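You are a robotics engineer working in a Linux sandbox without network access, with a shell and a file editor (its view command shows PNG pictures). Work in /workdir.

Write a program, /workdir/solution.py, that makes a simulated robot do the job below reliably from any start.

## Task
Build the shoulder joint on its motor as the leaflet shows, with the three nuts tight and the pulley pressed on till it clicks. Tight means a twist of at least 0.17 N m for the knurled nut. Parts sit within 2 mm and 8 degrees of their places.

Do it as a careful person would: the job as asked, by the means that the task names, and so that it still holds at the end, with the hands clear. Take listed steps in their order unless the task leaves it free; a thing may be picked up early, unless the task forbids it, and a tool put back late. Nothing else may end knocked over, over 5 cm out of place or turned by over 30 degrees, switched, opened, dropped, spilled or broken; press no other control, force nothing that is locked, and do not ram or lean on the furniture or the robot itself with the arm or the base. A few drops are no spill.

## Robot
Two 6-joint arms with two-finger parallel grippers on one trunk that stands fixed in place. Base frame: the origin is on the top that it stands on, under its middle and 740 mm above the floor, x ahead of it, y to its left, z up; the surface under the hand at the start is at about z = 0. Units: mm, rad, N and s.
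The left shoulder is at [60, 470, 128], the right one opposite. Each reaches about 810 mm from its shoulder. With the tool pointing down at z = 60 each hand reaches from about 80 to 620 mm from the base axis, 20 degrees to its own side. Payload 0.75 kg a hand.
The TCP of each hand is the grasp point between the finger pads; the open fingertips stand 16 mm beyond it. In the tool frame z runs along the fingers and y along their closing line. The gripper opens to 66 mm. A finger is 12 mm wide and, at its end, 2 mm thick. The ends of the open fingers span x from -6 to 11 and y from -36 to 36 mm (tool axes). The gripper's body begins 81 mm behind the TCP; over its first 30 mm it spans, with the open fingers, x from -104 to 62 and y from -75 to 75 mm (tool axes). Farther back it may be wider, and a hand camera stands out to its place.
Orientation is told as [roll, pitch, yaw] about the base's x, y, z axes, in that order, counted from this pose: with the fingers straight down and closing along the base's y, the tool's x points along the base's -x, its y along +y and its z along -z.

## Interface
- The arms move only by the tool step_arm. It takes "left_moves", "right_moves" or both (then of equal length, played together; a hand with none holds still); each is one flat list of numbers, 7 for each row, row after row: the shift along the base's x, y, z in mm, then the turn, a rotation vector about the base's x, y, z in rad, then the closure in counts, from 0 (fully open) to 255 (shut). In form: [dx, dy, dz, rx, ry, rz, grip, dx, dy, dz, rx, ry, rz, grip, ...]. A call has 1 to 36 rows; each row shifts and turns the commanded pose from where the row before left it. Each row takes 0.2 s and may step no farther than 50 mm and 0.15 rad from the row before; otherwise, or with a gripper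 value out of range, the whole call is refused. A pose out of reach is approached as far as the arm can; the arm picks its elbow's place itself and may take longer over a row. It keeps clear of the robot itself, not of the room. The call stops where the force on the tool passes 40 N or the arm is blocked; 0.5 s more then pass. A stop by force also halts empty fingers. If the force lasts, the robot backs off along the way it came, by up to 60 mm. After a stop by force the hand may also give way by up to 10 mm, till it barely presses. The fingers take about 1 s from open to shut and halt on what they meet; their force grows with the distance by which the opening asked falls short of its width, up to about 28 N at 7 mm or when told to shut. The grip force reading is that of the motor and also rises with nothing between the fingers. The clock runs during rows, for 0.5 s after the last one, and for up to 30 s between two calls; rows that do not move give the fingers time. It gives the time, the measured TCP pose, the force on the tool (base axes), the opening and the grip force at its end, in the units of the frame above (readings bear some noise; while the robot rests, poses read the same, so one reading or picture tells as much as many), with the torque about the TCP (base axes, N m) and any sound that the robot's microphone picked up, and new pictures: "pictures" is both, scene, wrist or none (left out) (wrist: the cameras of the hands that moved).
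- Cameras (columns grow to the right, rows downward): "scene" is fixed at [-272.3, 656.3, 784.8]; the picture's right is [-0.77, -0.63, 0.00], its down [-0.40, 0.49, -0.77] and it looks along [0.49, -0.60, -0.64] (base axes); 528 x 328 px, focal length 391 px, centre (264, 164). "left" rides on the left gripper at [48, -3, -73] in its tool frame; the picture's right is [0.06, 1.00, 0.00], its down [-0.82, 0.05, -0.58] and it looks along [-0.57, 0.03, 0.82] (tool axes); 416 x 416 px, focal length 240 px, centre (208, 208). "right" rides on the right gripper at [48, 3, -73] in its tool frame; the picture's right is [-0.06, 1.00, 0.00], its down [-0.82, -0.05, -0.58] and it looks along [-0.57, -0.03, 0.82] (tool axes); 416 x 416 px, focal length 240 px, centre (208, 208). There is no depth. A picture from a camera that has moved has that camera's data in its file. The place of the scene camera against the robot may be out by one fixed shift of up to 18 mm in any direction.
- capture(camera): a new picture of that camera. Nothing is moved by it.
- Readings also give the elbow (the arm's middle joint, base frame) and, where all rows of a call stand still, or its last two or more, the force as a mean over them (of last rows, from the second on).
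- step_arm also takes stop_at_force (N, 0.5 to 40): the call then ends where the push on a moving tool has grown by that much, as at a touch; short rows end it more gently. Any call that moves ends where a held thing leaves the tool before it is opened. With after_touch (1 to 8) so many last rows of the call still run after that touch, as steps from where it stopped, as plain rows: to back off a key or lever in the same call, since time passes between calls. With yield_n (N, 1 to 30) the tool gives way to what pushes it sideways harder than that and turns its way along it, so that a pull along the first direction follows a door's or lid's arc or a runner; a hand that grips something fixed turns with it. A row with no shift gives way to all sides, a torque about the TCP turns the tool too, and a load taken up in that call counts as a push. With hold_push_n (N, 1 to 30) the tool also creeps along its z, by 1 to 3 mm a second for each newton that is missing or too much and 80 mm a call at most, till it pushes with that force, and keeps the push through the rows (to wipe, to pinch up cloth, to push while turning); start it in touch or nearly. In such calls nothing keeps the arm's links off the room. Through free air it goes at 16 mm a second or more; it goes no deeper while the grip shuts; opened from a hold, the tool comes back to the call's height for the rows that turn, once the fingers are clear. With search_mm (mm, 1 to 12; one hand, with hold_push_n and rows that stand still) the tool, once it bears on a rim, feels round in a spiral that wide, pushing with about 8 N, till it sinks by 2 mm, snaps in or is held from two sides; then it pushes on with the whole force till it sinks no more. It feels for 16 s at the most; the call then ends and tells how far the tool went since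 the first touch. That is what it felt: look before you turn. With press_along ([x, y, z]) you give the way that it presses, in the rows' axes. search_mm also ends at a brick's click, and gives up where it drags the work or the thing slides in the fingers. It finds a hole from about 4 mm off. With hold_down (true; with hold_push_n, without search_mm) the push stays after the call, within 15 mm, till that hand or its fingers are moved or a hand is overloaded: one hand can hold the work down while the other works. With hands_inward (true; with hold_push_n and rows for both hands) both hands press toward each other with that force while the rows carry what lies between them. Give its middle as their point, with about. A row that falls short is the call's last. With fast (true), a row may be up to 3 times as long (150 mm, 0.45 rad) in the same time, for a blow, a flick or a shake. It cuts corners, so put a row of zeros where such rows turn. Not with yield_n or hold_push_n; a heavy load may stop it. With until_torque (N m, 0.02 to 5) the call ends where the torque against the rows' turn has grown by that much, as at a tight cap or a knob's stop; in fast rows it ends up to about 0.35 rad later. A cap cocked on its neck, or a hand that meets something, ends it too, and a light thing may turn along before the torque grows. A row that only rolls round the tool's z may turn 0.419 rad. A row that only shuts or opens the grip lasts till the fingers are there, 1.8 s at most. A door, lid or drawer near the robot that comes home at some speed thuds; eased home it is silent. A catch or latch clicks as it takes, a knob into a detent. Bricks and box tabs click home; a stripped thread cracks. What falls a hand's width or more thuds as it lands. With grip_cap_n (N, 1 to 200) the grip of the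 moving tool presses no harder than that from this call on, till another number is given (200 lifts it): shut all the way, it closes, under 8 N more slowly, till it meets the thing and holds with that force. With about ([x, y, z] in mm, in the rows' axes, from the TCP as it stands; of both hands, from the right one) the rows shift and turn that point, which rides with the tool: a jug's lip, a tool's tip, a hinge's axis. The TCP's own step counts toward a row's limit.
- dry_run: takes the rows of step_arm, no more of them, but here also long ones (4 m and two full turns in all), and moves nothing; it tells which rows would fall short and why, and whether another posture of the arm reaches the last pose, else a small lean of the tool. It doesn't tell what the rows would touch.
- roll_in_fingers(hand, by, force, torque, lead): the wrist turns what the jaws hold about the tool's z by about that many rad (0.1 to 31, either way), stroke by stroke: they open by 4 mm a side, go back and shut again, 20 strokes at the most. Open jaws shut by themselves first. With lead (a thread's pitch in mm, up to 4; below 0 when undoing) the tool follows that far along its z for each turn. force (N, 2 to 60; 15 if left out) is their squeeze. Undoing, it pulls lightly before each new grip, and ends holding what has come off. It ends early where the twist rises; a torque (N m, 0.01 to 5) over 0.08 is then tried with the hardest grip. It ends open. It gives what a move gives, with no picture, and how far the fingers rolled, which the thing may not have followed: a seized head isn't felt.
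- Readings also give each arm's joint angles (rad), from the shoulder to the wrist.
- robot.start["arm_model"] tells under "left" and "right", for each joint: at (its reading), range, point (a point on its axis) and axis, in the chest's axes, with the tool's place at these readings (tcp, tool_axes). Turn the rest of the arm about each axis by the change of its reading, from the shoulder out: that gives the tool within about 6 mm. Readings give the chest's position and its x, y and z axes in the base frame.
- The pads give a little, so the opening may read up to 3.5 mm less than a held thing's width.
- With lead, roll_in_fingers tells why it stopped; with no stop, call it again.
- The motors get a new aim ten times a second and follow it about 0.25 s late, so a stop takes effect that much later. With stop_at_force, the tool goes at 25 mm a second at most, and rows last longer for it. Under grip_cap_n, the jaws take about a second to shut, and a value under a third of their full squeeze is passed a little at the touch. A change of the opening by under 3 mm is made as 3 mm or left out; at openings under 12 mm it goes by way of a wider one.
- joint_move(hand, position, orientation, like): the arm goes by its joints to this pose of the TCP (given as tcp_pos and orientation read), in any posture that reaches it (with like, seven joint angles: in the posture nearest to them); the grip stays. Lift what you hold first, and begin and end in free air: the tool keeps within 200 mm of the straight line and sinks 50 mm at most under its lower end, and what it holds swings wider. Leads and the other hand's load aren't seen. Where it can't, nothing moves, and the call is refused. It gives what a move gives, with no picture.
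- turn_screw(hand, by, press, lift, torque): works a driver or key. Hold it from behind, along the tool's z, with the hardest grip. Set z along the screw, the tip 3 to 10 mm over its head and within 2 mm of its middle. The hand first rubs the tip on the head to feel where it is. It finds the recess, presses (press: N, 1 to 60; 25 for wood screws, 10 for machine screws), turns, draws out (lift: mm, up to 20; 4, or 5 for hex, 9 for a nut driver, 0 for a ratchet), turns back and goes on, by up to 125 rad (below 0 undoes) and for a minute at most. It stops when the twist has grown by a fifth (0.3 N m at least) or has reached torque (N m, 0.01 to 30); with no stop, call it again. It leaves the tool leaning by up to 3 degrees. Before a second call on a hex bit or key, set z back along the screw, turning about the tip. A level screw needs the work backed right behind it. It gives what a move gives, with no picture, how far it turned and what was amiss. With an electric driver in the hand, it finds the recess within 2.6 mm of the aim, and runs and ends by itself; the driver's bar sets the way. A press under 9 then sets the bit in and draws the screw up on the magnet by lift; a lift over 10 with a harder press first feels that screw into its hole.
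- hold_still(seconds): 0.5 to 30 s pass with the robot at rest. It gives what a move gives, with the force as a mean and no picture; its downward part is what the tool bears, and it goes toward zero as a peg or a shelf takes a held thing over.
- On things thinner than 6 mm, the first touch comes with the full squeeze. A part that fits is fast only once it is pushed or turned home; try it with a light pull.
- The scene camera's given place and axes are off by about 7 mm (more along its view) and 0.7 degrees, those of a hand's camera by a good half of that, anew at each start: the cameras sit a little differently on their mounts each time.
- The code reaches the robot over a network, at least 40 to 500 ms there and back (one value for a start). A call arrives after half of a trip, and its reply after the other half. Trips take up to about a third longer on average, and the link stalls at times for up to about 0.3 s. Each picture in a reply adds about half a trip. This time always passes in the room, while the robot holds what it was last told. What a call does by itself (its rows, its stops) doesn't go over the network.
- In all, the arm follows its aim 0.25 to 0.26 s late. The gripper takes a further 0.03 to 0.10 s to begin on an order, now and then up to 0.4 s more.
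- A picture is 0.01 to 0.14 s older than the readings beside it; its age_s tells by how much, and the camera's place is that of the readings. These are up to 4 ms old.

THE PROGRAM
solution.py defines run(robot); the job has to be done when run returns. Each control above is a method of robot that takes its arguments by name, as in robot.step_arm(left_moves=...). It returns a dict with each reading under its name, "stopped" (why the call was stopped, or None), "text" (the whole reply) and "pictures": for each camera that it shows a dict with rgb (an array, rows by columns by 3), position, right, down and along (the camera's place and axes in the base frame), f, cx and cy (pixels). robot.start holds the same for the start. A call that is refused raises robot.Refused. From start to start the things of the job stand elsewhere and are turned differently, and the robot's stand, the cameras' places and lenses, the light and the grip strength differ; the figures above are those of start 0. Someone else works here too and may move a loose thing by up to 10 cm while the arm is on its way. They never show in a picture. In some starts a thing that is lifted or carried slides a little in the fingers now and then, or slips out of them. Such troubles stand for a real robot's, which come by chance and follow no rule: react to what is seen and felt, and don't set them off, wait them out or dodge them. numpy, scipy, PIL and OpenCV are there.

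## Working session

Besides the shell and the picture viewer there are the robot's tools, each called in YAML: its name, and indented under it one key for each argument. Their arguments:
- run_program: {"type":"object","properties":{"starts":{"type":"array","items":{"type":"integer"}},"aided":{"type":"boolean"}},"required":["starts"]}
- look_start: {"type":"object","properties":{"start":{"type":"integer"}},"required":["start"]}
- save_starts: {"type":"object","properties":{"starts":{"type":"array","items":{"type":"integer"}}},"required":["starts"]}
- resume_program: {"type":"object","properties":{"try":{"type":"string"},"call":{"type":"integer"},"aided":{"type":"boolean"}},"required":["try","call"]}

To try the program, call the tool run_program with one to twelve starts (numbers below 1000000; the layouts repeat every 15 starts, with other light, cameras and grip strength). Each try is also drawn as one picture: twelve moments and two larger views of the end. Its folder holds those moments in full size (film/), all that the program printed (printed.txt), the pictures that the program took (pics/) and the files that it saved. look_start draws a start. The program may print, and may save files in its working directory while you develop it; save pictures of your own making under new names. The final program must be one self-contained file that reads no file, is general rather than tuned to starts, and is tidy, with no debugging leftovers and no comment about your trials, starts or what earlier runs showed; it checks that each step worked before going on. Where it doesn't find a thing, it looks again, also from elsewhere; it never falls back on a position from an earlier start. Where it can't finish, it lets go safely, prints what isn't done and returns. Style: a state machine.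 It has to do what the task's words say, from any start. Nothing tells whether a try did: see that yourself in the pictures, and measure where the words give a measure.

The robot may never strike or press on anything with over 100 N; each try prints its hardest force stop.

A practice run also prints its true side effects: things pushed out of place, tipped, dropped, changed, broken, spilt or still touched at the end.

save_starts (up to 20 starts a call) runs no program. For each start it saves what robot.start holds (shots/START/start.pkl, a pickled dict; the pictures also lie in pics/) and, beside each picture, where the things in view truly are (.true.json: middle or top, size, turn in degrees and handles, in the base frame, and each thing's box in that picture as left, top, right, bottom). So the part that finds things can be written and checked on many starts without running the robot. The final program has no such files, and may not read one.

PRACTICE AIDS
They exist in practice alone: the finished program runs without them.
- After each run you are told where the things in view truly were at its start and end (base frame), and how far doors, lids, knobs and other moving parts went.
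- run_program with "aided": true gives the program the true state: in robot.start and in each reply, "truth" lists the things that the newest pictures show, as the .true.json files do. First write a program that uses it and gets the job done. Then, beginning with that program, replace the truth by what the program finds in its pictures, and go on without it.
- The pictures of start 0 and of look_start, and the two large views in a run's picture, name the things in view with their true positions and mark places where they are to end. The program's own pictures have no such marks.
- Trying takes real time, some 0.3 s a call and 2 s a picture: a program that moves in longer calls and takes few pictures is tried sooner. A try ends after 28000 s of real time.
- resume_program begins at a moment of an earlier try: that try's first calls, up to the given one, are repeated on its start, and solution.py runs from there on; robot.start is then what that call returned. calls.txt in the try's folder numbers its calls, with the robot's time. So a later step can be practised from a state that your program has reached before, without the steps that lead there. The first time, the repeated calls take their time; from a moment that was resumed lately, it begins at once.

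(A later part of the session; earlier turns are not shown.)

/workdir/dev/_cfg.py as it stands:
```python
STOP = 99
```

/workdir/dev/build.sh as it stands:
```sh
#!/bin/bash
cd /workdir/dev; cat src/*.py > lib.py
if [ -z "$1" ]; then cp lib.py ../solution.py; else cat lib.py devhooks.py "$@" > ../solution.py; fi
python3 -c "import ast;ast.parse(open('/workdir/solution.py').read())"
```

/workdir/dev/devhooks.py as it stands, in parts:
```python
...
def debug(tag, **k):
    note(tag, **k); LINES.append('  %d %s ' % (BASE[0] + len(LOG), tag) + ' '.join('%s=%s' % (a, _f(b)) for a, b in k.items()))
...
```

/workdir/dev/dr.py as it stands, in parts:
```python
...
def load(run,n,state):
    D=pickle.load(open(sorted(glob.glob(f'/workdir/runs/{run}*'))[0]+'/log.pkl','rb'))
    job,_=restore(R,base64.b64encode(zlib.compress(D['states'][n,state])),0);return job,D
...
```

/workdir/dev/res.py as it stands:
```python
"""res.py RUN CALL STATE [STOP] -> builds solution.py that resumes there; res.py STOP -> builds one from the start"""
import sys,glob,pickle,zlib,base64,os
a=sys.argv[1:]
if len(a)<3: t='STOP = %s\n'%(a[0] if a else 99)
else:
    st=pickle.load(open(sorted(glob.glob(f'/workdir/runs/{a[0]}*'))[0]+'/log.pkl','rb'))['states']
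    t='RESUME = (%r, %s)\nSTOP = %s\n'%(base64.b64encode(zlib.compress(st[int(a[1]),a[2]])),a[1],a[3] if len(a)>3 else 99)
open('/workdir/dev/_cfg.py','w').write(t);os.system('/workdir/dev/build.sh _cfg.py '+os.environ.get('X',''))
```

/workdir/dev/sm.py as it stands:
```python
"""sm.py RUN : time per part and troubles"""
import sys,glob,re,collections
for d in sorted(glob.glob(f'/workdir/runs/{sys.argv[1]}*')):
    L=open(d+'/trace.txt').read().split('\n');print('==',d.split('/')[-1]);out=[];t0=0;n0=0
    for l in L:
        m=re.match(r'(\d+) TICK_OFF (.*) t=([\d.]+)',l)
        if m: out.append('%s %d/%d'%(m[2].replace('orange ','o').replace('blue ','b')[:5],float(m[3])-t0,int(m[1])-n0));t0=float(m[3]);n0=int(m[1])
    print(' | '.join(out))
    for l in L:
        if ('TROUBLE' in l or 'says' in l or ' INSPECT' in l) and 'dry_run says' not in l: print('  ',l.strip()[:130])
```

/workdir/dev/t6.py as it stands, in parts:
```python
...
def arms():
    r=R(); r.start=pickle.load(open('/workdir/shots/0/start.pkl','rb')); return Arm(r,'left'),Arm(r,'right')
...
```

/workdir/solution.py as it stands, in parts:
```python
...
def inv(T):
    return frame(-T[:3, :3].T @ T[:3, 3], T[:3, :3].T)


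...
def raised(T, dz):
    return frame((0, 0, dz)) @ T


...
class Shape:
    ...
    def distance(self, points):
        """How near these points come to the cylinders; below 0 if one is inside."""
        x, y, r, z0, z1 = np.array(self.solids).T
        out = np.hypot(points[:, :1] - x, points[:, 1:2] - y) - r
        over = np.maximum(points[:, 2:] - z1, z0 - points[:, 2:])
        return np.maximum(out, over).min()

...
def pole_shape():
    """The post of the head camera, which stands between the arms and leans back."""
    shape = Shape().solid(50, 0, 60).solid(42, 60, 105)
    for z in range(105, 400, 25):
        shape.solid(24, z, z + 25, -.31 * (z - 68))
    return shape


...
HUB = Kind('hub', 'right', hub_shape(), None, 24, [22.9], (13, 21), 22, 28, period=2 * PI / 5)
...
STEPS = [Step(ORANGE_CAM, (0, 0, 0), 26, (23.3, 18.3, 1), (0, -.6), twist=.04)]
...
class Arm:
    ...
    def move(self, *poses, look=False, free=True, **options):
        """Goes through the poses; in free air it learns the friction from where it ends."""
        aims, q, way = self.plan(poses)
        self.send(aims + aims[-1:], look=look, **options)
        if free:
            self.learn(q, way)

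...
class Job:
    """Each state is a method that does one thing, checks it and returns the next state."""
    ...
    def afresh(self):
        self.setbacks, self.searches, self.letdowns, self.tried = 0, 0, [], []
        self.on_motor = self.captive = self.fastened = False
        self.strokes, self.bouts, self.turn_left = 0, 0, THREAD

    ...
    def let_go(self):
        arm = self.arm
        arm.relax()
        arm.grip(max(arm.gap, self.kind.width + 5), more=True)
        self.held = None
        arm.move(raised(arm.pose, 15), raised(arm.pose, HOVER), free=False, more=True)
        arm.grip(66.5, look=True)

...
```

```bash
cd /workdir/dev; cat > x9.py <<'E'
_run = run
def run(robot):
    global MAX_REAL
    if 'truth' in robot.start:
        MAX_REAL = 1350
        _start, _carry, _next = Job.start, Job.carry, Job.next_part
        def start(self):
            self.todo = [STEPS[k] for k in (11, 12, 13, 14, 15, 16, 17, 18)]
            return _start(self)
        def carry(self):
            if self.kind is HUB and self.relay is None:
                debug('HUB TAKEN'); home = self.part.pose @ inv(self.held); self.arm.move(raised(home, 1), free=False); self.let_go(); self.todo.pop(0); self.afresh(); return self.next_part
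            return _carry(self)
        def next_part(self):
            if len(self.todo) == 3:
                m = self.arms['left'].motor
                self.todo = [min(self.todo, key=lambda s: pole_shape().distance((m @ s.seat)[:3, 3][None]))]
            return _next(self)
        Job.start, Job.carry, Job.next_part = start, carry, next_part
    _run(robot)
E
X=x9.py python3 res.py 99; python3 -c "import runpy;runpy.run_path('/workdir/solution.py');print('ok')"
```

```text
ok
```

run_program:
  starts: [3,31,33,34,40,42,35,37,32,38,0,26]
  aided: true

```text
start 3: the program ran to its end; ended at 12 s after 10 calls; force stops 0; side effects: none; picture: runs/031_start3/film.png
truly, at the start (base frame, mm): shoulder motor middle [142.0, 16.0, 43.0], turned -90.0 degrees; brass roller middle [23.0, 284.0, 19.0], turned -78.0 degrees; brass roller middle [33.0, 235.0, 19.0], turned -78.0 degrees; brass roller middle [44.0, 187.0, 19.0], turned -78.0 degrees; brass roller middle [54.0, 138.0, 19.0], turned -78.0 degrees; brass roller middle [72.0, 295.0, 19.0], turned -78.0 degrees; brass roller middle [82.0, 246.0, 19.0], turned -78.0 degrees; spacer sleeve middle [92.0, 197.0, 23.0], turned -78.0 degrees; spacer sleeve middle [103.0, 148.0, 23.0], turned -78.0 degrees; spacer sleeve middle [120.0, 305.0, 23.0], turned -78.0 degrees; nylon washer middle [152.0, 159.0, 17.0], turned -78.0 degrees; orange cam middle [288.0, -2.0, 5.0], turned -99.0 degrees; orange lobed disc middle [109.0, -137.0, 5.0], turned -116.0 degrees; blue cam middle [309.0, 53.0, 5.0], turned -88.0 degrees; blue lobed disc middle [128.0, -287.0, 5.0], turned -100.0 degrees; output hub middle [1.0, -218.0, 27.0], turned -88.0 degrees
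truly, at the end (base frame, mm): shoulder motor middle [142.0, 16.0, 43.0], turned -90.0 degrees; brass roller middle [23.0, 284.0, 19.0], turned -78.0 degrees; brass roller middle [33.0, 235.0, 19.0], turned -78.0 degrees; brass roller middle [44.0, 187.0, 19.0], turned -78.0 degrees; brass roller middle [54.0, 138.0, 19.0], turned -78.0 degrees; brass roller middle [72.0, 295.0, 19.0], turned -78.0 degrees; brass roller middle [82.0, 246.0, 19.0], turned -78.0 degrees; spacer sleeve middle [92.0, 197.0, 23.0], turned -78.0 degrees; spacer sleeve middle [103.0, 148.0, 23.0], turned -78.0 degrees; spacer sleeve middle [120.0, 305.0, 23.0], turned -78.0 degrees; nylon washer middle [152.0, 159.0, 17.0], turned -78.0 degrees; orange cam middle [288.0, -2.0, 5.0], turned -99.0 degrees; orange lobed disc middle [109.0, -137.0, 5.0], turned -116.0 degrees; blue cam middle [309.0, 53.0, 5.0], turned -88.0 degrees; blue lobed disc middle [128.0, -287.0, 5.0], turned -100.0 degrees; output hub middle [1.0, -218.0, 27.0], turned -88.0 degrees
start: the left arm stopped short (stopped in row 10 (left hand): the arm was blocked; the commanded pose is now the measured one)
start: the left arm stopped short (out of reach)
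start: the left arm stopped short (out of reach)
start: the left arm stopped short (out of reach)
start: the left arm stopped short (out of reach)
start: the left arm stopped short (out of reach)
start: the left arm stopped short (out of reach)
start: the left arm stopped short (out of reach)
start: the left arm stopped short (out of reach)
finish: the left arm stopped short (out of reach)
Not done: hub, sleeve, sleeve, sleeve, cover, nut, nut, nut
done 0 real 13

start 31: the program ran to its end; ended at 498 s after 193 calls; force stops 0; side effects: none; picture: runs/031_start31/film.png
truly, at the start (base frame, mm): shoulder motor middle [175.0, -12.0, 43.0], turned -65.0 degrees; brass roller middle [66.0, 324.0, 19.0], turned -101.0 degrees; brass roller middle [56.0, 275.0, 19.0], turned -101.0 degrees; brass roller middle [46.0, 226.0, 19.0], turned -101.0 degrees; brass roller middle [37.0, 176.0, 19.0], turned -101.0 degrees; brass roller middle [115.0, 314.0, 19.0], turned -101.0 degrees; brass roller middle [105.0, 265.0, 19.0], turned -101.0 degrees; spacer sleeve middle [95.0, 216.0, 23.0], turned -101.0 degrees; spacer sleeve middle [86.0, 167.0, 23.0], turned -101.0 degrees; spacer sleeve middle [164.0, 305.0, 23.0], turned -101.0 degrees; nylon washer middle [135.0, 157.0, 17.0], turned -101.0 degrees; orange cam middle [292.0, 107.0, 5.0], turned -117.0 degrees; orange lobed disc middle [16.0, -144.0, 5.0], turned -103.0 degrees; blue cam middle [294.0, 174.0, 5.0], turned -75.0 degrees; blue lobed disc middle [126.0, -265.0, 5.0], turned -95.0 degrees; output hub middle [5.0, -318.0, 27.0], turned -89.0 degrees
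truly, at the end (base frame, mm): shoulder motor middle [173.0, -8.0, 43.0], turned -70.0 degrees; brass roller middle [65.0, 326.0, 19.0], turned -101.0 degrees; brass roller middle [56.0, 277.0, 19.0], turned -101.0 degrees; brass roller middle [46.0, 228.0, 19.0], turned -101.0 degrees; brass roller middle [37.0, 179.0, 19.0], turned -101.0 degrees; brass roller middle [115.0, 317.0, 19.0], turned -101.0 degrees; brass roller middle [105.0, 267.0, 19.0], turned -101.0 degrees; spacer sleeve middle [116.0, 2.0, 58.0], turned -84.0 degrees; spacer sleeve middle [210.0, 36.0, 59.0], turned -89.0 degrees; nylon washer middle [135.0, 160.0, 17.0], turned -101.0 degrees; orange cam middle [292.0, 107.0, 5.0], turned -117.0 degrees; orange lobed disc middle [16.0, -144.0, 5.0], turned -103.0 degrees; blue cam middle [294.0, 174.0, 5.0], turned -75.0 degrees; blue lobed disc middle [126.0, -265.0, 5.0], turned -95.0 degrees; output hub middle [130.0, -156.0, 27.0], turned -89.0 degrees; three-armed cover middle [178.0, -22.0, 81.0], turned -71.0 degrees
find_pins: the hub's pins cannot be seen where it stands
The joint is built.
done 5 real 873

start 33: the program ran to its end; ended at 570 s after 243 calls; force stops 0; side effects: none; picture: runs/031_start33/film.png
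truly, at the start (base frame, mm): shoulder motor middle [142.0, 16.0, 43.0], turned -90.0 degrees; brass roller middle [23.0, 284.0, 19.0], turned -78.0 degrees; brass roller middle [33.0, 235.0, 19.0], turned -78.0 degrees; brass roller middle [44.0, 187.0, 19.0], turned -78.0 degrees; brass roller middle [54.0, 138.0, 19.0], turned -78.0 degrees; brass roller middle [72.0, 295.0, 19.0], turned -78.0 degrees; brass roller middle [82.0, 246.0, 19.0], turned -78.0 degrees; spacer sleeve middle [92.0, 197.0, 23.0], turned -78.0 degrees; spacer sleeve middle [103.0, 148.0, 23.0], turned -78.0 degrees; spacer sleeve middle [120.0, 305.0, 23.0], turned -78.0 degrees; nylon washer middle [152.0, 159.0, 17.0], turned -78.0 degrees; orange cam middle [288.0, -2.0, 5.0], turned -99.0 degrees; orange lobed disc middle [109.0, -137.0, 5.0], turned -116.0 degrees; blue cam middle [309.0, 53.0, 5.0], turned -88.0 degrees; blue lobed disc middle [128.0, -287.0, 5.0], turned -100.0 degrees; output hub middle [1.0, -218.0, 27.0], turned -88.0 degrees
truly, at the end (base frame, mm): shoulder motor middle [142.0, 18.0, 43.0], turned -92.0 degrees; brass roller middle [22.0, 286.0, 19.0], turned -77.0 degrees; brass roller middle [33.0, 237.0, 19.0], turned -77.0 degrees; brass roller middle [44.0, 188.0, 19.0], turned -77.0 degrees; brass roller middle [55.0, 139.0, 19.0], turned -77.0 degrees; brass roller middle [71.0, 297.0, 19.0], turned -77.0 degrees; brass roller middle [82.0, 248.0, 19.0], turned -77.0 degrees; spacer sleeve middle [92.0, 48.0, 58.0], turned 10.0 degrees; spacer sleeve middle [140.0, -41.0, 59.0], turned -82.0 degrees; spacer sleeve middle [193.0, 45.0, 59.0], turned -74.0 degrees; nylon washer middle [152.0, 161.0, 17.0], turned -77.0 degrees; orange cam middle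 [288.0, -2.0, 5.0], turned -99.0 degrees; orange lobed disc middle [109.0, -137.0, 5.0], turned -116.0 degrees; blue cam middle [309.0, 53.0, 5.0], turned -88.0 degrees; blue lobed disc middle [128.0, -287.0, 5.0], turned -100.0 degrees; output hub middle [1.0, -219.0, 27.0], turned -88.0 degrees
The joint is built.
done 5 real 984

start 34: the program ran to its end; ended at 609 s after 218 calls; force stops 0; side effects: none; picture: runs/031_start34/film.png
truly, at the start (base frame, mm): shoulder motor middle [143.0, 10.0, 43.0], turned -85.0 degrees; brass roller middle [18.0, 288.0, 19.0], turned -68.0 degrees; brass roller middle [37.0, 242.0, 19.0], turned -68.0 degrees; brass roller middle [56.0, 195.0, 19.0], turned -68.0 degrees; brass roller middle [75.0, 149.0, 19.0], turned -68.0 degrees; brass roller middle [65.0, 307.0, 19.0], turned -68.0 degrees; brass roller middle [84.0, 261.0, 19.0], turned -68.0 degrees; spacer sleeve middle [103.0, 214.0, 23.0], turned -68.0 degrees; spacer sleeve middle [122.0, 168.0, 23.0], turned -68.0 degrees; spacer sleeve middle [111.0, 326.0, 23.0], turned -68.0 degrees; nylon washer middle [168.0, 187.0, 17.0], turned -68.0 degrees; orange cam middle [230.0, 125.0, 5.0], turned -123.0 degrees; orange lobed disc middle [7.0, -92.0, 5.0], turned -96.0 degrees; blue cam middle [237.0, 208.0, 5.0], turned -88.0 degrees; blue lobed disc middle [50.0, -260.0, 5.0], turned -90.0 degrees; output hub middle [108.0, -333.0, 27.0], turned -81.0 degrees
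truly, at the end (base frame, mm): shoulder motor middle [143.0, 13.0, 43.0], turned -88.0 degrees; brass roller middle [17.0, 289.0, 19.0], turned -67.0 degrees; brass roller middle [37.0, 243.0, 19.0], turned -67.0 degrees; brass roller middle [56.0, 197.0, 19.0], turned -67.0 degrees; brass roller middle [75.0, 151.0, 19.0], turned -67.0 degrees; brass roller middle [63.0, 308.0, 19.0], turned -67.0 degrees; brass roller middle [83.0, 262.0, 19.0], turned -67.0 degrees; spacer sleeve middle [192.0, 43.0, 59.0], turned -68.0 degrees; spacer sleeve middle [145.0, -45.0, 59.0], turned -68.0 degrees; spacer sleeve middle [91.0, 40.0, 58.0], turned -17.0 degrees; nylon washer middle [167.0, 189.0, 17.0], turned -67.0 degrees; orange cam middle [230.0, 125.0, 5.0], turned -123.0 degrees; orange lobed disc middle [7.0, -92.0, 5.0], turned -96.0 degrees; blue cam middle [237.0, 208.0, 5.0], turned -88.0 degrees; blue lobed disc middle [50.0, -260.0, 5.0], turned -90.0 degrees; output hub middle [169.0, -336.0, 27.0], turned -74.0 degrees
find_pins: the hub's pins cannot be seen where it stands
approach: the hub is not as it was seen
The joint is built.
done 5 real 1096

start 40: the program ran to its end; ended at 493 s after 185 calls; force stops 0; side effects: none; picture: runs/031_start40/film.png
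truly, at the start (base frame, mm): shoulder motor middle [147.0, -1.0, 43.0], turned -101.0 degrees; brass roller middle [90.0, 332.0, 19.0], turned -117.0 degrees; brass roller middle [68.0, 287.0, 19.0], turned -117.0 degrees; brass roller middle [45.0, 243.0, 19.0], turned -117.0 degrees; brass roller middle [23.0, 198.0, 19.0], turned -117.0 degrees; brass roller middle [135.0, 310.0, 19.0], turned -117.0 degrees; brass roller middle [112.0, 265.0, 19.0], turned -117.0 degrees; spacer sleeve middle [90.0, 220.0, 23.0], turned -117.0 degrees; spacer sleeve middle [67.0, 175.0, 23.0], turned -117.0 degrees; spacer sleeve middle [179.0, 287.0, 23.0], turned -117.0 degrees; nylon washer middle [112.0, 153.0, 17.0], turned -117.0 degrees; orange cam middle [298.0, 6.0, 5.0], turned -122.0 degrees; orange lobed disc middle [94.0, -197.0, 5.0], turned -121.0 degrees; blue cam middle [280.0, 98.0, 5.0], turned -71.0 degrees; blue lobed disc middle [0.0, -137.0, 5.0], turned -68.0 degrees; output hub middle [101.0, -335.0, 27.0], turned -115.0 degrees
truly, at the end (base frame, mm): shoulder motor middle [147.0, -1.0, 43.0], turned -101.0 degrees; brass roller middle [90.0, 333.0, 19.0], turned -116.0 degrees; brass roller middle [67.0, 289.0, 19.0], turned -116.0 degrees; brass roller middle [45.0, 244.0, 19.0], turned -116.0 degrees; brass roller middle [23.0, 199.0, 19.0], turned -116.0 degrees; brass roller middle [134.0, 311.0, 19.0], turned -116.0 degrees; brass roller middle [112.0, 266.0, 19.0], turned -116.0 degrees; spacer sleeve middle [103.0, 38.0, 59.0], turned -57.0 degrees; spacer sleeve middle [202.0, 17.0, 59.0], turned -104.0 degrees; spacer sleeve middle [136.0, -58.0, 59.0], turned -162.0 degrees; nylon washer middle [112.0, 154.0, 17.0], turned -116.0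 degrees; orange cam middle [298.0, 6.0, 5.0], turned -122.0 degrees; orange lobed disc middle [94.0, -197.0, 5.0], turned -121.0 degrees; blue cam middle [280.0, 98.0, 5.0], turned -71.0 degrees; blue lobed disc middle [0.0, -137.0, 5.0], turned -68.0 degrees; output hub middle [285.0, -312.0, 27.0], turned -115.0 degrees
find_pins: the hub's pins cannot be seen where it stands
The joint is built.
done 5 real 812

start 42: the program ran to its end; ended at 508 s after 180 calls; force stops 0; side effects: none; picture: runs/031_start42/film.png
truly, at the start (base frame, mm): shoulder motor middle [218.0, 32.0, 43.0], turned -74.0 degrees; brass roller middle [7.0, 320.0, 19.0], turned -86.0 degrees; brass roller middle [11.0, 270.0, 19.0], turned -86.0 degrees; brass roller middle [14.0, 220.0, 19.0], turned -86.0 degrees; brass roller middle [18.0, 170.0, 19.0], turned -86.0 degrees; brass roller middle [57.0, 324.0, 19.0], turned -86.0 degrees; brass roller middle [61.0, 274.0, 19.0], turned -86.0 degrees; spacer sleeve middle [64.0, 224.0, 23.0], turned -86.0 degrees; spacer sleeve middle [68.0, 174.0, 23.0], turned -86.0 degrees; spacer sleeve middle [107.0, 327.0, 23.0], turned -86.0 degrees; nylon washer middle [118.0, 178.0, 17.0], turned -86.0 degrees; orange cam middle [287.0, 193.0, 5.0], turned -70.0 degrees; orange lobed disc middle [77.0, -81.0, 5.0], turned -82.0 degrees; blue cam middle [212.0, 212.0, 5.0], turned -95.0 degrees; blue lobed disc middle [14.0, -194.0, 5.0], turned -85.0 degrees; output hub middle [113.0, -317.0, 27.0], turned -110.0 degrees
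truly, at the end (base frame, mm): shoulder motor middle [218.0, 32.0, 43.0], turned -74.0 degrees; brass roller middle [6.0, 323.0, 19.0], turned -85.0 degrees; brass roller middle [10.0, 273.0, 19.0], turned -85.0 degrees; brass roller middle [14.0, 224.0, 19.0], turned -85.0 degrees; brass roller middle [18.0, 174.0, 19.0], turned -85.0 degrees; brass roller middle [56.0, 327.0, 19.0], turned -85.0 degrees; brass roller middle [60.0, 277.0, 19.0], turned -85.0 degrees; spacer sleeve middle [258.0, 73.0, 59.0], turned -63.0 degrees; spacer sleeve middle [162.0, 46.0, 58.0], turned -89.0 degrees; nylon washer middle [118.0, 182.0, 17.0], turned -85.0 degrees; orange cam middle [287.0, 193.0, 5.0], turned -70.0 degrees; orange lobed disc middle [77.0, -81.0, 5.0], turned -82.0 degrees; blue cam middle [212.0, 212.0, 5.0], turned -95.0 degrees; blue lobed disc middle [14.0, -194.0, 5.0], turned -85.0 degrees; output hub middle [131.0, -214.0, 27.0], turned -110.0 degrees; three-armed cover middle [222.0, 18.0, 81.0], turned -74.0 degrees
find_pins: the hub's pins cannot be seen where it stands
The joint is built.
done 5 real 891

start 35: the program ran to its end; ended at 469 s after 171 calls; force stops 0; side effects: none; picture: runs/031_start35/film.png
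truly, at the start (base frame, mm): shoulder motor middle [171.0, 4.0, 43.0], turned -87.0 degrees; brass roller middle [76.0, 287.0, 19.0], turned -95.0 degrees; brass roller middle [72.0, 238.0, 19.0], turned -95.0 degrees; brass roller middle [68.0, 188.0, 19.0], turned -95.0 degrees; brass roller middle [64.0, 138.0, 19.0], turned -95.0 degrees; brass roller middle [126.0, 283.0, 19.0], turned -95.0 degrees; brass roller middle [122.0, 233.0, 19.0], turned -95.0 degrees; spacer sleeve middle [118.0, 183.0, 23.0], turned -95.0 degrees; spacer sleeve middle [114.0, 134.0, 23.0], turned -95.0 degrees; spacer sleeve middle [176.0, 279.0, 23.0], turned -95.0 degrees; nylon washer middle [163.0, 129.0, 17.0], turned -95.0 degrees; orange cam middle [354.0, 37.0, 5.0], turned -106.0 degrees; orange lobed disc middle [56.0, -183.0, 5.0], turned -98.0 degrees; blue cam middle [353.0, 115.0, 5.0], turned -118.0 degrees; blue lobed disc middle [64.0, -274.0, 5.0], turned -73.0 degrees; output hub middle [193.0, -386.0, 27.0], turned -92.0 degrees
truly, at the end (base frame, mm): shoulder motor middle [171.0, 4.0, 43.0], turned -88.0 degrees; brass roller middle [76.0, 290.0, 19.0], turned -94.0 degrees; brass roller middle [72.0, 240.0, 19.0], turned -94.0 degrees; brass roller middle [68.0, 190.0, 19.0], turned -94.0 degrees; brass roller middle [64.0, 140.0, 19.0], turned -94.0 degrees; brass roller middle [126.0, 286.0, 19.0], turned -94.0 degrees; brass roller middle [122.0, 236.0, 19.0], turned -94.0 degrees; spacer sleeve middle [220.0, 36.0, 59.0], turned -81.0 degrees; spacer sleeve middle [120.0, 31.0, 58.0], turned -90.0 degrees; nylon washer middle [164.0, 132.0, 17.0], turned -95.0 degrees; orange cam middle [354.0, 37.0, 5.0], turned -106.0 degrees; orange lobed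 disc middle [56.0, -183.0, 5.0], turned -98.0 degrees; blue cam middle [353.0, 115.0, 5.0], turned -118.0 degrees; blue lobed disc middle [64.0, -274.0, 5.0], turned -73.0 degrees; output hub middle [193.0, -387.0, 27.0], turned -92.0 degrees; three-armed cover middle [172.0, -10.0, 81.0], turned -88.0 degrees
The joint is built.
done 5 real 855

start 37: the program ran to its end; ended at 476 s after 184 calls; force stops 0; side effects: none; picture: runs/031_start37/film.png
truly, at the start (base frame, mm): shoulder motor middle [188.0, 17.0, 43.0], turned -83.0 degrees; brass roller middle [28.0, 312.0, 19.0], turned -96.0 degrees; brass roller middle [23.0, 263.0, 19.0], turned -96.0 degrees; brass roller middle [18.0, 213.0, 19.0], turned -96.0 degrees; brass roller middle [12.0, 163.0, 19.0], turned -96.0 degrees; brass roller middle [78.0, 307.0, 19.0], turned -96.0 degrees; brass roller middle [73.0, 257.0, 19.0], turned -96.0 degrees; spacer sleeve middle [67.0, 208.0, 23.0], turned -96.0 degrees; spacer sleeve middle [62.0, 158.0, 23.0], turned -96.0 degrees; spacer sleeve middle [128.0, 302.0, 23.0], turned -96.0 degrees; nylon washer middle [112.0, 153.0, 17.0], turned -96.0 degrees; orange cam middle [321.0, 118.0, 5.0], turned -89.0 degrees; orange lobed disc middle [126.0, -114.0, 5.0], turned -99.0 degrees; blue cam middle [364.0, 61.0, 5.0], turned -70.0 degrees; blue lobed disc middle [112.0, -273.0, 5.0], turned -102.0 degrees; three-armed cover middle [325.0, -167.0, 9.0], turned -70.0 degrees
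truly, at the end (base frame, mm): shoulder motor middle [187.0, 17.0, 43.0], turned -83.0 degrees; brass roller middle [28.0, 313.0, 19.0], turned -96.0 degrees; brass roller middle [23.0, 263.0, 19.0], turned -96.0 degrees; brass roller middle [18.0, 214.0, 19.0], turned -96.0 degrees; brass roller middle [13.0, 164.0, 19.0], turned -96.0 degrees; brass roller middle [78.0, 308.0, 19.0], turned -96.0 degrees; brass roller middle [73.0, 258.0, 19.0], turned -96.0 degrees; nylon washer middle [112.0, 153.0, 17.0], turned -96.0 degrees; orange cam middle [321.0, 118.0, 5.0], turned -89.0 degrees; orange lobed disc middle [126.0, -114.0, 5.0], turned -99.0 degrees; blue cam middle [364.0, 61.0, 5.0], turned -70.0 degrees; blue lobed disc middle [112.0, -273.0, 5.0], turned -102.0 degrees; three-armed cover middle [189.0, 3.0, 81.0], turned -84.0 degrees; knurled nut middle [134.0, 40.0, 84.0], turned -152.0 degrees; knurled nut middle [307.0, 232.0, 7.0], turned -123.0 degrees; knurled nut middle [293.0, 338.0, 7.0], turned -55.0 degrees
The joint is built.
done 5 real 843

start 32: the program ran to its end; ended at 486 s after 196 calls; force stops 0; side effects: none; picture: runs/031_start32/film.png
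truly, at the start (base frame, mm): shoulder motor middle [195.0, -22.0, 43.0], turned -103.0 degrees; brass roller middle [76.0, 276.0, 19.0], turned -87.0 degrees; brass roller middle [79.0, 226.0, 19.0], turned -87.0 degrees; brass roller middle [82.0, 176.0, 19.0], turned -87.0 degrees; brass roller middle [85.0, 126.0, 19.0], turned -87.0 degrees; brass roller middle [126.0, 279.0, 19.0], turned -87.0 degrees; brass roller middle [129.0, 229.0, 19.0], turned -87.0 degrees; spacer sleeve middle [132.0, 179.0, 23.0], turned -87.0 degrees; spacer sleeve middle [135.0, 129.0, 23.0], turned -87.0 degrees; spacer sleeve middle [176.0, 282.0, 23.0], turned -87.0 degrees; nylon washer middle [184.0, 132.0, 17.0], turned -87.0 degrees; orange cam middle [335.0, 15.0, 5.0], turned -75.0 degrees; orange lobed disc middle [105.0, -198.0, 5.0], turned -90.0 degrees; blue cam middle [278.0, 145.0, 5.0], turned -88.0 degrees; blue lobed disc middle [113.0, -293.0, 5.0], turned -83.0 degrees; three-armed cover middle [239.0, -190.0, 9.0], turned -69.0 degrees
truly, at the end (base frame, mm): shoulder motor middle [195.0, -22.0, 43.0], turned -103.0 degrees; brass roller middle [75.0, 278.0, 19.0], turned -87.0 degrees; brass roller middle [78.0, 228.0, 19.0], turned -87.0 degrees; brass roller middle [81.0, 179.0, 19.0], turned -87.0 degrees; brass roller middle [84.0, 129.0, 19.0], turned -87.0 degrees; brass roller middle [125.0, 281.0, 19.0], turned -87.0 degrees; brass roller middle [128.0, 231.0, 19.0], turned -87.0 degrees; spacer sleeve middle [182.0, -78.0, 59.0], turned -73.0 degrees; spacer sleeve middle [251.0, -5.0, 59.0], turned -66.0 degrees; spacer sleeve middle [154.0, 18.0, 58.0], turned -108.0 degrees; nylon washer middle [184.0, 135.0, 17.0], turned -87.0 degrees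; orange cam middle [335.0, 15.0, 5.0], turned -75.0 degrees; orange lobed disc middle [105.0, -198.0, 5.0], turned -90.0 degrees; blue cam middle [278.0, 145.0, 5.0], turned -88.0 degrees; blue lobed disc middle [113.0, -293.0, 5.0], turned -83.0 degrees; output hub middle [12.0, -255.0, 27.0], turned -89.0 degrees
The joint is built.
done 5 real 873

start 38: the program ran to its end; ended at 449 s after 172 calls; force stops 0; side effects: none; picture: runs/031_start38/film.png
truly, at the start (base frame, mm): shoulder motor middle [179.0, 50.0, 43.0], turned -77.0 degrees; brass roller middle [-11.0, 329.0, 19.0], turned -84.0 degrees; brass roller middle [-6.0, 280.0, 19.0], turned -84.0 degrees; brass roller middle [-1.0, 230.0, 19.0], turned -84.0 degrees; brass roller middle [4.0, 180.0, 19.0], turned -84.0 degrees; brass roller middle [39.0, 334.0, 19.0], turned -84.0 degrees; brass roller middle [44.0, 285.0, 19.0], turned -84.0 degrees; spacer sleeve middle [49.0, 235.0, 23.0], turned -84.0 degrees; spacer sleeve middle [54.0, 185.0, 23.0], turned -84.0 degrees; spacer sleeve middle [89.0, 339.0, 23.0], turned -84.0 degrees; nylon washer middle [103.0, 190.0, 17.0], turned -84.0 degrees; orange cam middle [229.0, 187.0, 5.0], turned -106.0 degrees; orange lobed disc middle [36.0, -116.0, 5.0], turned -87.0 degrees; blue cam middle [295.0, 253.0, 5.0], turned -83.0 degrees; blue lobed disc middle [95.0, -254.0, 5.0], turned -91.0 degrees; output hub middle [166.0, -343.0, 27.0], turned -71.0 degrees
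truly, at the end (base frame, mm): shoulder motor middle [178.0, 51.0, 43.0], turned -78.0 degrees; brass roller middle [-11.0, 331.0, 19.0], turned -84.0 degrees; brass roller middle [-6.0, 281.0, 19.0], turned -84.0 degrees; brass roller middle [-1.0, 232.0, 19.0], turned -84.0 degrees; brass roller middle [5.0, 182.0, 19.0], turned -84.0 degrees; brass roller middle [39.0, 336.0, 19.0], turned -84.0 degrees; brass roller middle [44.0, 286.0, 19.0], turned -84.0 degrees; spacer sleeve middle [123.0, 69.0, 58.0], turned -78.0 degrees; spacer sleeve middle [221.0, 90.0, 59.0], turned -68.0 degrees; nylon washer middle [104.0, 192.0, 17.0], turned -84.0 degrees; orange cam middle [229.0, 187.0, 5.0], turned -106.0 degrees; orange lobed disc middle [36.0, -116.0, 5.0], turned -87.0 degrees; blue cam middle [295.0, 253.0, 5.0], turned -83.0 degrees; blue lobed disc middle [95.0, -254.0, 5.0], turned -91.0 degrees; output hub middle [166.0, -343.0, 27.0], turned -72.0 degrees; three-armed cover middle [182.0, 37.0, 82.0], turned -77.0 degrees
The joint is built.
done 5 real 770

start 0: the program ran to its end; ended at 473 s after 184 calls; force stops 0; side effects: none; picture: runs/031_start0/film.png
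truly, at the start (base frame, mm): shoulder motor middle [174.0, -16.0, 43.0], turned -85.0 degrees; brass roller middle [-9.0, 258.0, 19.0], turned -76.0 degrees; brass roller middle [4.0, 210.0, 19.0], turned -76.0 degrees; brass roller middle [16.0, 162.0, 19.0], turned -76.0 degrees; brass roller middle [29.0, 113.0, 19.0], turned -76.0 degrees; brass roller middle [40.0, 271.0, 19.0], turned -76.0 degrees; brass roller middle [52.0, 222.0, 19.0], turned -76.0 degrees; spacer sleeve middle [65.0, 174.0, 23.0], turned -76.0 degrees; spacer sleeve middle [77.0, 126.0, 23.0], turned -76.0 degrees; spacer sleeve middle [88.0, 283.0, 23.0], turned -76.0 degrees; nylon washer middle [126.0, 138.0, 17.0], turned -76.0 degrees; orange cam middle [286.0, 122.0, 5.0], turned -99.0 degrees; orange lobed disc middle [89.0, -174.0, 5.0], turned -96.0 degrees; blue cam middle [188.0, 218.0, 5.0], turned -83.0 degrees; blue lobed disc middle [174.0, -147.0, 5.0], turned -102.0 degrees; output hub middle [-11.0, -253.0, 27.0], turned -86.0 degrees
truly, at the end (base frame, mm): shoulder motor middle [173.0, -15.0, 43.0], turned -86.0 degrees; brass roller middle [-9.0, 260.0, 19.0], turned -75.0 degrees; brass roller middle [4.0, 212.0, 19.0], turned -75.0 degrees; brass roller middle [16.0, 163.0, 19.0], turned -75.0 degrees; brass roller middle [29.0, 115.0, 19.0], turned -75.0 degrees; brass roller middle [39.0, 273.0, 19.0], turned -75.0 degrees; brass roller middle [52.0, 224.0, 19.0], turned -75.0 degrees; spacer sleeve middle [221.0, 17.0, 59.0], turned -53.0 degrees; spacer sleeve middle [178.0, -73.0, 59.0], turned -62.0 degrees; spacer sleeve middle [121.0, 9.0, 58.0], turned -84.0 degrees; nylon washer middle [126.0, 140.0, 17.0], turned -75.0 degrees; orange cam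 middle [286.0, 122.0, 5.0], turned -99.0 degrees; orange lobed disc middle [89.0, -174.0, 5.0], turned -96.0 degrees; blue cam middle [188.0, 218.0, 5.0], turned -83.0 degrees; blue lobed disc middle [174.0, -147.0, 5.0], turned -102.0 degrees; output hub middle [-12.0, -253.0, 27.0], turned -86.0 degrees
The joint is built.
done 5 real 871

start 26: the program ran to its end; ended at 458 s after 186 calls; force stops 0; side effects: none; picture: runs/031_start26/film.png
truly, at the start (base frame, mm): shoulder motor middle [203.0, 61.0, 43.0], turned -83.0 degrees; brass roller middle [65.0, 341.0, 19.0], turned -88.0 degrees; brass roller middle [67.0, 291.0, 19.0], turned -88.0 degrees; spacer sleeve middle [122.0, 194.0, 23.0], turned -88.0 degrees; spacer sleeve middle [165.0, 346.0, 23.0], turned -88.0 degrees; nylon washer middle [171.0, 196.0, 17.0], turned -88.0 degrees; orange cam middle [267.0, 166.0, 5.0], turned -90.0 degrees; orange lobed disc middle [78.0, -91.0, 5.0], turned -68.0 degrees; blue cam middle [346.0, 147.0, 5.0], turned -108.0 degrees; blue lobed disc middle [44.0, -214.0, 5.0], turned -49.0 degrees; output hub middle [132.0, -319.0, 27.0], turned -85.0 degrees; three-armed cover middle [259.0, -101.0, 9.0], turned -68.0 degrees; knurled nut middle [336.0, 209.0, 7.0], turned -114.0 degrees; knurled nut middle [262.0, 333.0, 7.0], turned -82.0 degrees; knurled nut middle [294.0, 285.0, 7.0], turned -68.0 degrees; belt pulley middle [323.0, -235.0, 8.0], turned -108.0 degrees
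truly, at the end (base frame, mm): shoulder motor middle [203.0, 61.0, 43.0], turned -83.0 degrees; brass roller middle [65.0, 341.0, 19.0], turned -87.0 degrees; brass roller middle [67.0, 291.0, 19.0], turned -87.0 degrees; brass roller middle [70.0, 241.0, 19.0], turned -87.0 degrees; spacer sleeve middle [149.0, 84.0, 58.0], turned -87.0 degrees; spacer sleeve middle [210.0, 4.0, 59.0], turned -72.0 degrees; nylon washer middle [172.0, 196.0, 17.0], turned -87.0 degrees; orange cam middle [267.0, 166.0, 5.0], turned -90.0 degrees; orange lobed disc middle [78.0, -91.0, 5.0], turned -68.0 degrees; blue cam middle [346.0, 147.0, 5.0], turned -108.0 degrees; blue lobed disc middle [44.0, -214.0, 5.0], turned -49.0 degrees; output hub middle [131.0, -319.0, 27.0], turned -85.0 degrees; three-armed cover middle [204.0, 47.0, 81.0], turned -83.0 degrees; knurled nut middle [336.0, 209.0, 7.0], turned -114.0 degrees; knurled nut middle [262.0, 333.0, 7.0], turned -82.0 degrees; knurled nut middle [149.0, 84.0, 84.0], turned -117.0 degrees
The joint is built.
done 5 real 832
```

```bash
cd /workdir/dev; python3 sm.py 031; cat ../runs/031_start3/trace.txt | cut -c1-200 | head -20; python3 - <<'E'
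import pickle
L=pickle.load(open('/workdir/runs/031_start3/log.pkl','rb'))['log']
for l in L[:3]: print(l['args']); print(l['reply']['text'][:1200])
E
```

```text
== 031_start0
sleev 200/63 | sleev 33/16 | sleev 36/16 | cover 52/25 | nut 143/63
== 031_start26
sleev 200/66 | sleev 39/18 | sleev 33/17 | cover 35/17 | nut 144/67
== 031_start3

   1 step_arm says: stopped in row 10 (left hand): the arm was blocked; the commanded pose is now the measured one
   1 TROUBLE why=the left arm stopped short (stopped in row 10 (left hand): the arm was blocked; the commanded pose is now the measur
   2 step_arm says: left hand out of reach, approached as far as the arm can: row 1 (row 1: joint 3, 5 at its end (1 is at the should
   2 TROUBLE why=the left arm stopped short (out of reach)
   3 step_arm says: left hand out of reach, approached as far as the arm can: row 1 (row 1: joint 3, 5 at its end (1 is at the should
   3 TROUBLE why=the left arm stopped short (out of reach)
   4 step_arm says: left hand out of reach, approached as far as the arm can: row 1 (row 1: joint 3, 5 at its end (1 is at the should
   4 TROUBLE why=the left arm stopped short (out of reach)
   5 step_arm says: left hand out of reach, approached as far as the arm can: row 1 (row 1: joint 3, 5 at its end (1 is at the should
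   5 TROUBLE why=the left arm stopped short (out of reach)
   6 step_arm says: left hand out of reach, approached as far as the arm can: row 1 (row 1: joint 3, 5 at its end (1 is at the should
   6 TROUBLE why=the left arm stopped short (out of reach)
   7 step_arm says: left hand out of reach, approached as far as the arm can: row 1 (row 1: joint 3, 5 at its end (1 is at the should
   7 TROUBLE why=the left arm stopped short (out of reach)
   8 step_arm says: left hand out of reach, approached as far as the arm can: row 1 (row 1: joint 3, 5 at its end (1 is at the should
   8 TROUBLE why=the left arm stopped short (out of reach)
   9 step_arm says: left hand out of reach, approached as far as the arm can: row 1 (row 1: joint 3, 5 at its end (1 is at the should
   9 TROUBLE why=the left arm stopped short (out of reach)
   10 step_arm says: left hand out of reach, approached as far as the arm can: row 2 (row 2: joint 3, 5 at its end (1 is at the shoul
   10 TROUBLE why=the left arm stopped short (out of reach)
== 031_start31
sleev 219/70 | sleev 32/16 | sleev 37/18 | cover 46/21 | nut 156/67
   17 TROUBLE why=the hub's pins cannot be seen where it stands
== 031_start32
sleev 210/73 | sleev 43/24 | sleev 32/15 | cover 50/24 | nut 142/59
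== 031_start33
sleev 202/64 | sleev 34/17 | sleev 36/18 | cover 39/19 | nut 252/124
== 031_start34
sleev 265/71 | sleev 34/16 | sleev 40/17 | cover 41/18 | nut 223/95
   17 TROUBLE why=the hub's pins cannot be seen where it stands
   20 TROUBLE why=the hub is not as it was seen
== 031_start35
sleev 200/59 | sleev 36/17 | sleev 36/17 | cover 45/20 | nut 143/57
== 031_start37
sleev 205/64 | sleev 35/19 | sleev 47/21 | cover 42/18 | nut 138/61
== 031_start38
sleev 188/55 | sleev 43/20 | sleev 34/18 | cover 37/18 | nut 139/60
== 031_start40
sleev 224/71 | sleev 38/20 | sleev 38/18 | cover 42/19 | nut 144/56
   18 TROUBLE why=the hub's pins cannot be seen where it stands
== 031_start42
sleev 240/72 | sleev 36/15 | sleev 38/16 | cover 36/15 | nut 149/61
   17 TROUBLE why=the hub's pins cannot be seen where it stands
0 START orange cam t=0
    1 step_arm says: stopped in row 10 (left hand): the arm was blocked; the commanded pose is now the measured one
  1 TROUBLE why=the left arm stopped short (stopped in row 10 (left hand): the arm was blocked; the commanded pose is now the measured one)
1 RECOVER hub t=3.2
1 START hub t=3.2
    2 step_arm says: left hand out of reach, approached as far as the arm can: row 1 (row 1: joint 3, 5 at its end (1 is at the shoulder); short by 8.0 mm and 0.0 rad)
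  2 TROUBLE why=the left arm stopped short (out of reach)
2 RECOVER hub t=4.1
2 START hub t=4.1
    3 step_arm says: left hand out of reach, approached as far as the arm can: row 1 (row 1: joint 3, 5 at its end (1 is at the shoulder); short by 8.0 mm and 0.0 rad)
  3 TROUBLE why=the left arm stopped short (out of reach)
3 RECOVER hub t=5.1
3 START hub t=5.1
    4 step_arm says: left hand out of reach, approached as far as the arm can: row 1 (row 1: joint 3, 5 at its end (1 is at the shoulder); short by 8.0 mm and 0.0 rad)
  4 TROUBLE why=the left arm stopped short (out of reach)
4 RECOVER hub t=6.1
4 START hub t=6.1
    5 step_arm says: left hand out of reach, approached as far as the arm can: row 1 (row 1: joint 3, 5 at its end (1 is at the shoulder); short by 8.0 mm and 0.0 rad)
  5 TROUBLE why=the left arm stopped short (out of reach)
5 RECOVER hub t=7.0
{'left_moves': [0.0, -0.0, -8.0, 0.0, 0.0, 0.0, 0, 0.0, -0.0, -8.0, 0.0, 0.0, 0.0, 0, 0.0, -0.0, -8.0, 0.0, 0.0, 0.0, 0, 0.0, -0.0, -8.0, 0.0, 0.0, 0.0, 0, 0.0, -0.0, -8.0, 0.0, 0.0, 0.0, 0, -11.103612061716614, 16.634596453863896, 8.0, 0.0, 0.0, 0.0, 0, -11.103612061716614, 16.634596453863896, 8.0, 0.0, 0.0, 0.0, 0, -11.103612061716614, 16.634596453863896, 8.0, 0.0, 0.0, 0.0, 0, -11.103612061716614, 16.634596453863896, 8.0, 0.0, 0.0, 0.0, 0, -11.103612061716614, 16.634596453863896, 8.0, 0.0, 0.0, 0.0, 0]}
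t: 3.2
left_tcp_pos: [348.1, 36.8, 203.8]
left_orientation: [0.07, 0.052, -0.005]
left_ft_force: [-4.6, 6.1, -6.0]
left_ft_torque: [0.11, -0.01, 0.03]
left_finger_gap: 66.0
left_gripper_force: 0.1
left_joint angles: [0.981, 0.983, 0.0, 0.033, 0.005, 2.213, 0.977]
left_elbow: [217.1, 234.9, 245.0]
right_tcp_pos: [371.9, -306.3, 228.0]
right_orientation: [-0.007, 0.018, 0.004]
right_ft_force: [-1.4, -0.1, -0.2]
right_ft_torque: [-0.07, -0.01, -0.01]
right_finger_gap: 66.0
right_gripper_force: 0.0
right_joint angles: [0.482, -0.012, 0.0, 1.587, 0.002, 1.587, 0.478]
right_elbow: [109.0, -444.1, 429.0]
left joints allow a turn about the tool's z of: [0.0, 0.0]
chest position: [0.0, -0.2, 128.0]
chest axes: [[1.0, 0.0, 0.0], [0.0, 1.0, 0.0], [0.0, 0.0, 1.0]]
stops so far: 1
stopped in row 10 (left hand): the arm was blocked; the commanded pose is now the measured one
{'left_moves': [0.0, -0.0, -8.0, 0.0, 0.0, 0.0, 0, 0.0, -0.0, -8.0, 0.0, 0.0, 0.0, 0, 0.0, -0.0, -8.0, 0.0, 0.0, 0.0, 0, 0.0, -0.0, -8.0, 0.0, 0.0, 0.0, 0, 0.0, -0.0, -8.0, 0.0, 0.0, 0.0, 0, -11.075367006157794, 16.653415435847126, 8.0, 0.0, 0.0, 0.0, 0, -11.075367006157794, 16.653415435847126, 8.0, 0.0, 0.0, 0.0, 0, -11.075367006157794, 16.653415435847126, 8.0, 0.0, 0.0, 0.0, 0, -11.075367006157794, 16.653415435847126, 8.0, 0.0, 0.0, 0.0, 0, -11.075367006157794, 16.653415435847126, 8.0, 0.0, 0.0, 0.0, 0]}
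t: 4.1
left_tcp_pos: [348.4, 37.1, 205.5]
left_orientation: [0.066, 0.051, -0.005]
left_ft_force: [4.7, -6.4, 4.9]
left_ft_torque: [-0.13, -0.07, -0.02]
left_finger_gap: 66.0
left_gripper_force: 0.0
left_joint angles: [0.983, 0.979, 0.0, 0.035, 0.005, 2.211, 0.977]
left_elbow: [216.9, 235.0, 246.1]
left hand out of reach, approached as far as the arm can: row 1 (row 1: joint 3, 5 at its end (1 is at the shoulder); short by 8.0 mm and 0.0 rad)
right_tcp_pos: [371.9, -306.3, 228.0]
right_orientation: [-0.007, 0.018, 0.004]
right_ft_force: [-1.1, -0.3, 0.4]
right_ft_torque: [-0.07, -0.03, 0.0]
right_finger_gap: 66.0
right_gripper_force: 0.0
right_joint angles: [0.482, -0.012, 0.0, 1.587, 0.002, 1.587, 0.478]
right_elbow: [109.0, -444.1, 429.0]
left joints allow a turn about the tool's z of: [0.0, 0.0]
chest position: [0.0, -0.2, 128.0]
chest axes: [[1.0, 0.0, 0.0], [0.0, 1.0, 0.0], [0.0, 0.0, 1.0]]
stops so far: 1
{'left_moves': [0.0, -0.0, -8.0, 0.0, 0.0, 0.0, 0, 0.0, -0.0, -8.0, 0.0, 0.0, 0.0, 0, 0.0, -0.0, -8.0, 0.0, 0.0, 0.0, 0, 0.0, -0.0, -8.0, 0.0, 0.0, 0.0, 0, 0.0, -0.0, -8.0, 0.0, 0.0, 0.0, 0, -11.088679654837039, 16.644554169829938, 8.0, 0.0, 0.0, 0.0, 0, -11.088679654837039, 16.644554169829938, 8.0, 0.0, 0.0, 0.0, 0, -11.088679654837039, 16.644554169829938, 8.0, 0.0, 0.0, 0.0, 0, -11.088679654837039, 16.644554169829938, 8.0, 0.0, 0.0, 0.0, 0, -11.088679654837039, 16.644554169829938, 8.0, 0.0, 0.0, 0.0, 0]}
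t: 5.1
left_tcp_pos: [348.4, 37.1, 205.6]
left_orientation: [0.066, 0.051, -0.005]
left_ft_force: [3.8, -6.3, 5.1]
left_ft_torque: [-0.12, -0.08, 0.01]
left_finger_gap: 66.0
left_gripper_force: 0.0
left_joint angles: [0.981, 0.979, 0.0, 0.035, 0.005, 2.211, 0.977]
left_elbow: [216.9, 235.0, 246.1]
left hand out of reach, approached as far as the arm can: row 1 (row 1: joint 3, 5 at its end (1 is at the shoulder); short by 8.0 mm and 0.0 rad)
right_tcp_pos: [371.9, -306.3, 228.0]
right_orientation: [-0.007, 0.018, 0.004]
right_ft_force: [-0.7, -0.7, -0.5]
right_ft_torque: [-0.05, 0.0, -0.01]
right_finger_gap: 66.0
right_gripper_force: 0.2
right_joint angles: [0.482, -0.012, 0.0, 1.587, 0.002, 1.587, 0.478]
right_elbow: [109.0, -444.1, 429.0]
left joints allow a turn about the tool's z of: [0.0, 0.0]
chest position: [0.0, -0.2, 128.0]
chest axes: [[1.0, 0.0, 0.0], [0.0, 1.0, 0.0], [0.0, 0.0, 1.0]]
stops so far: 1
```

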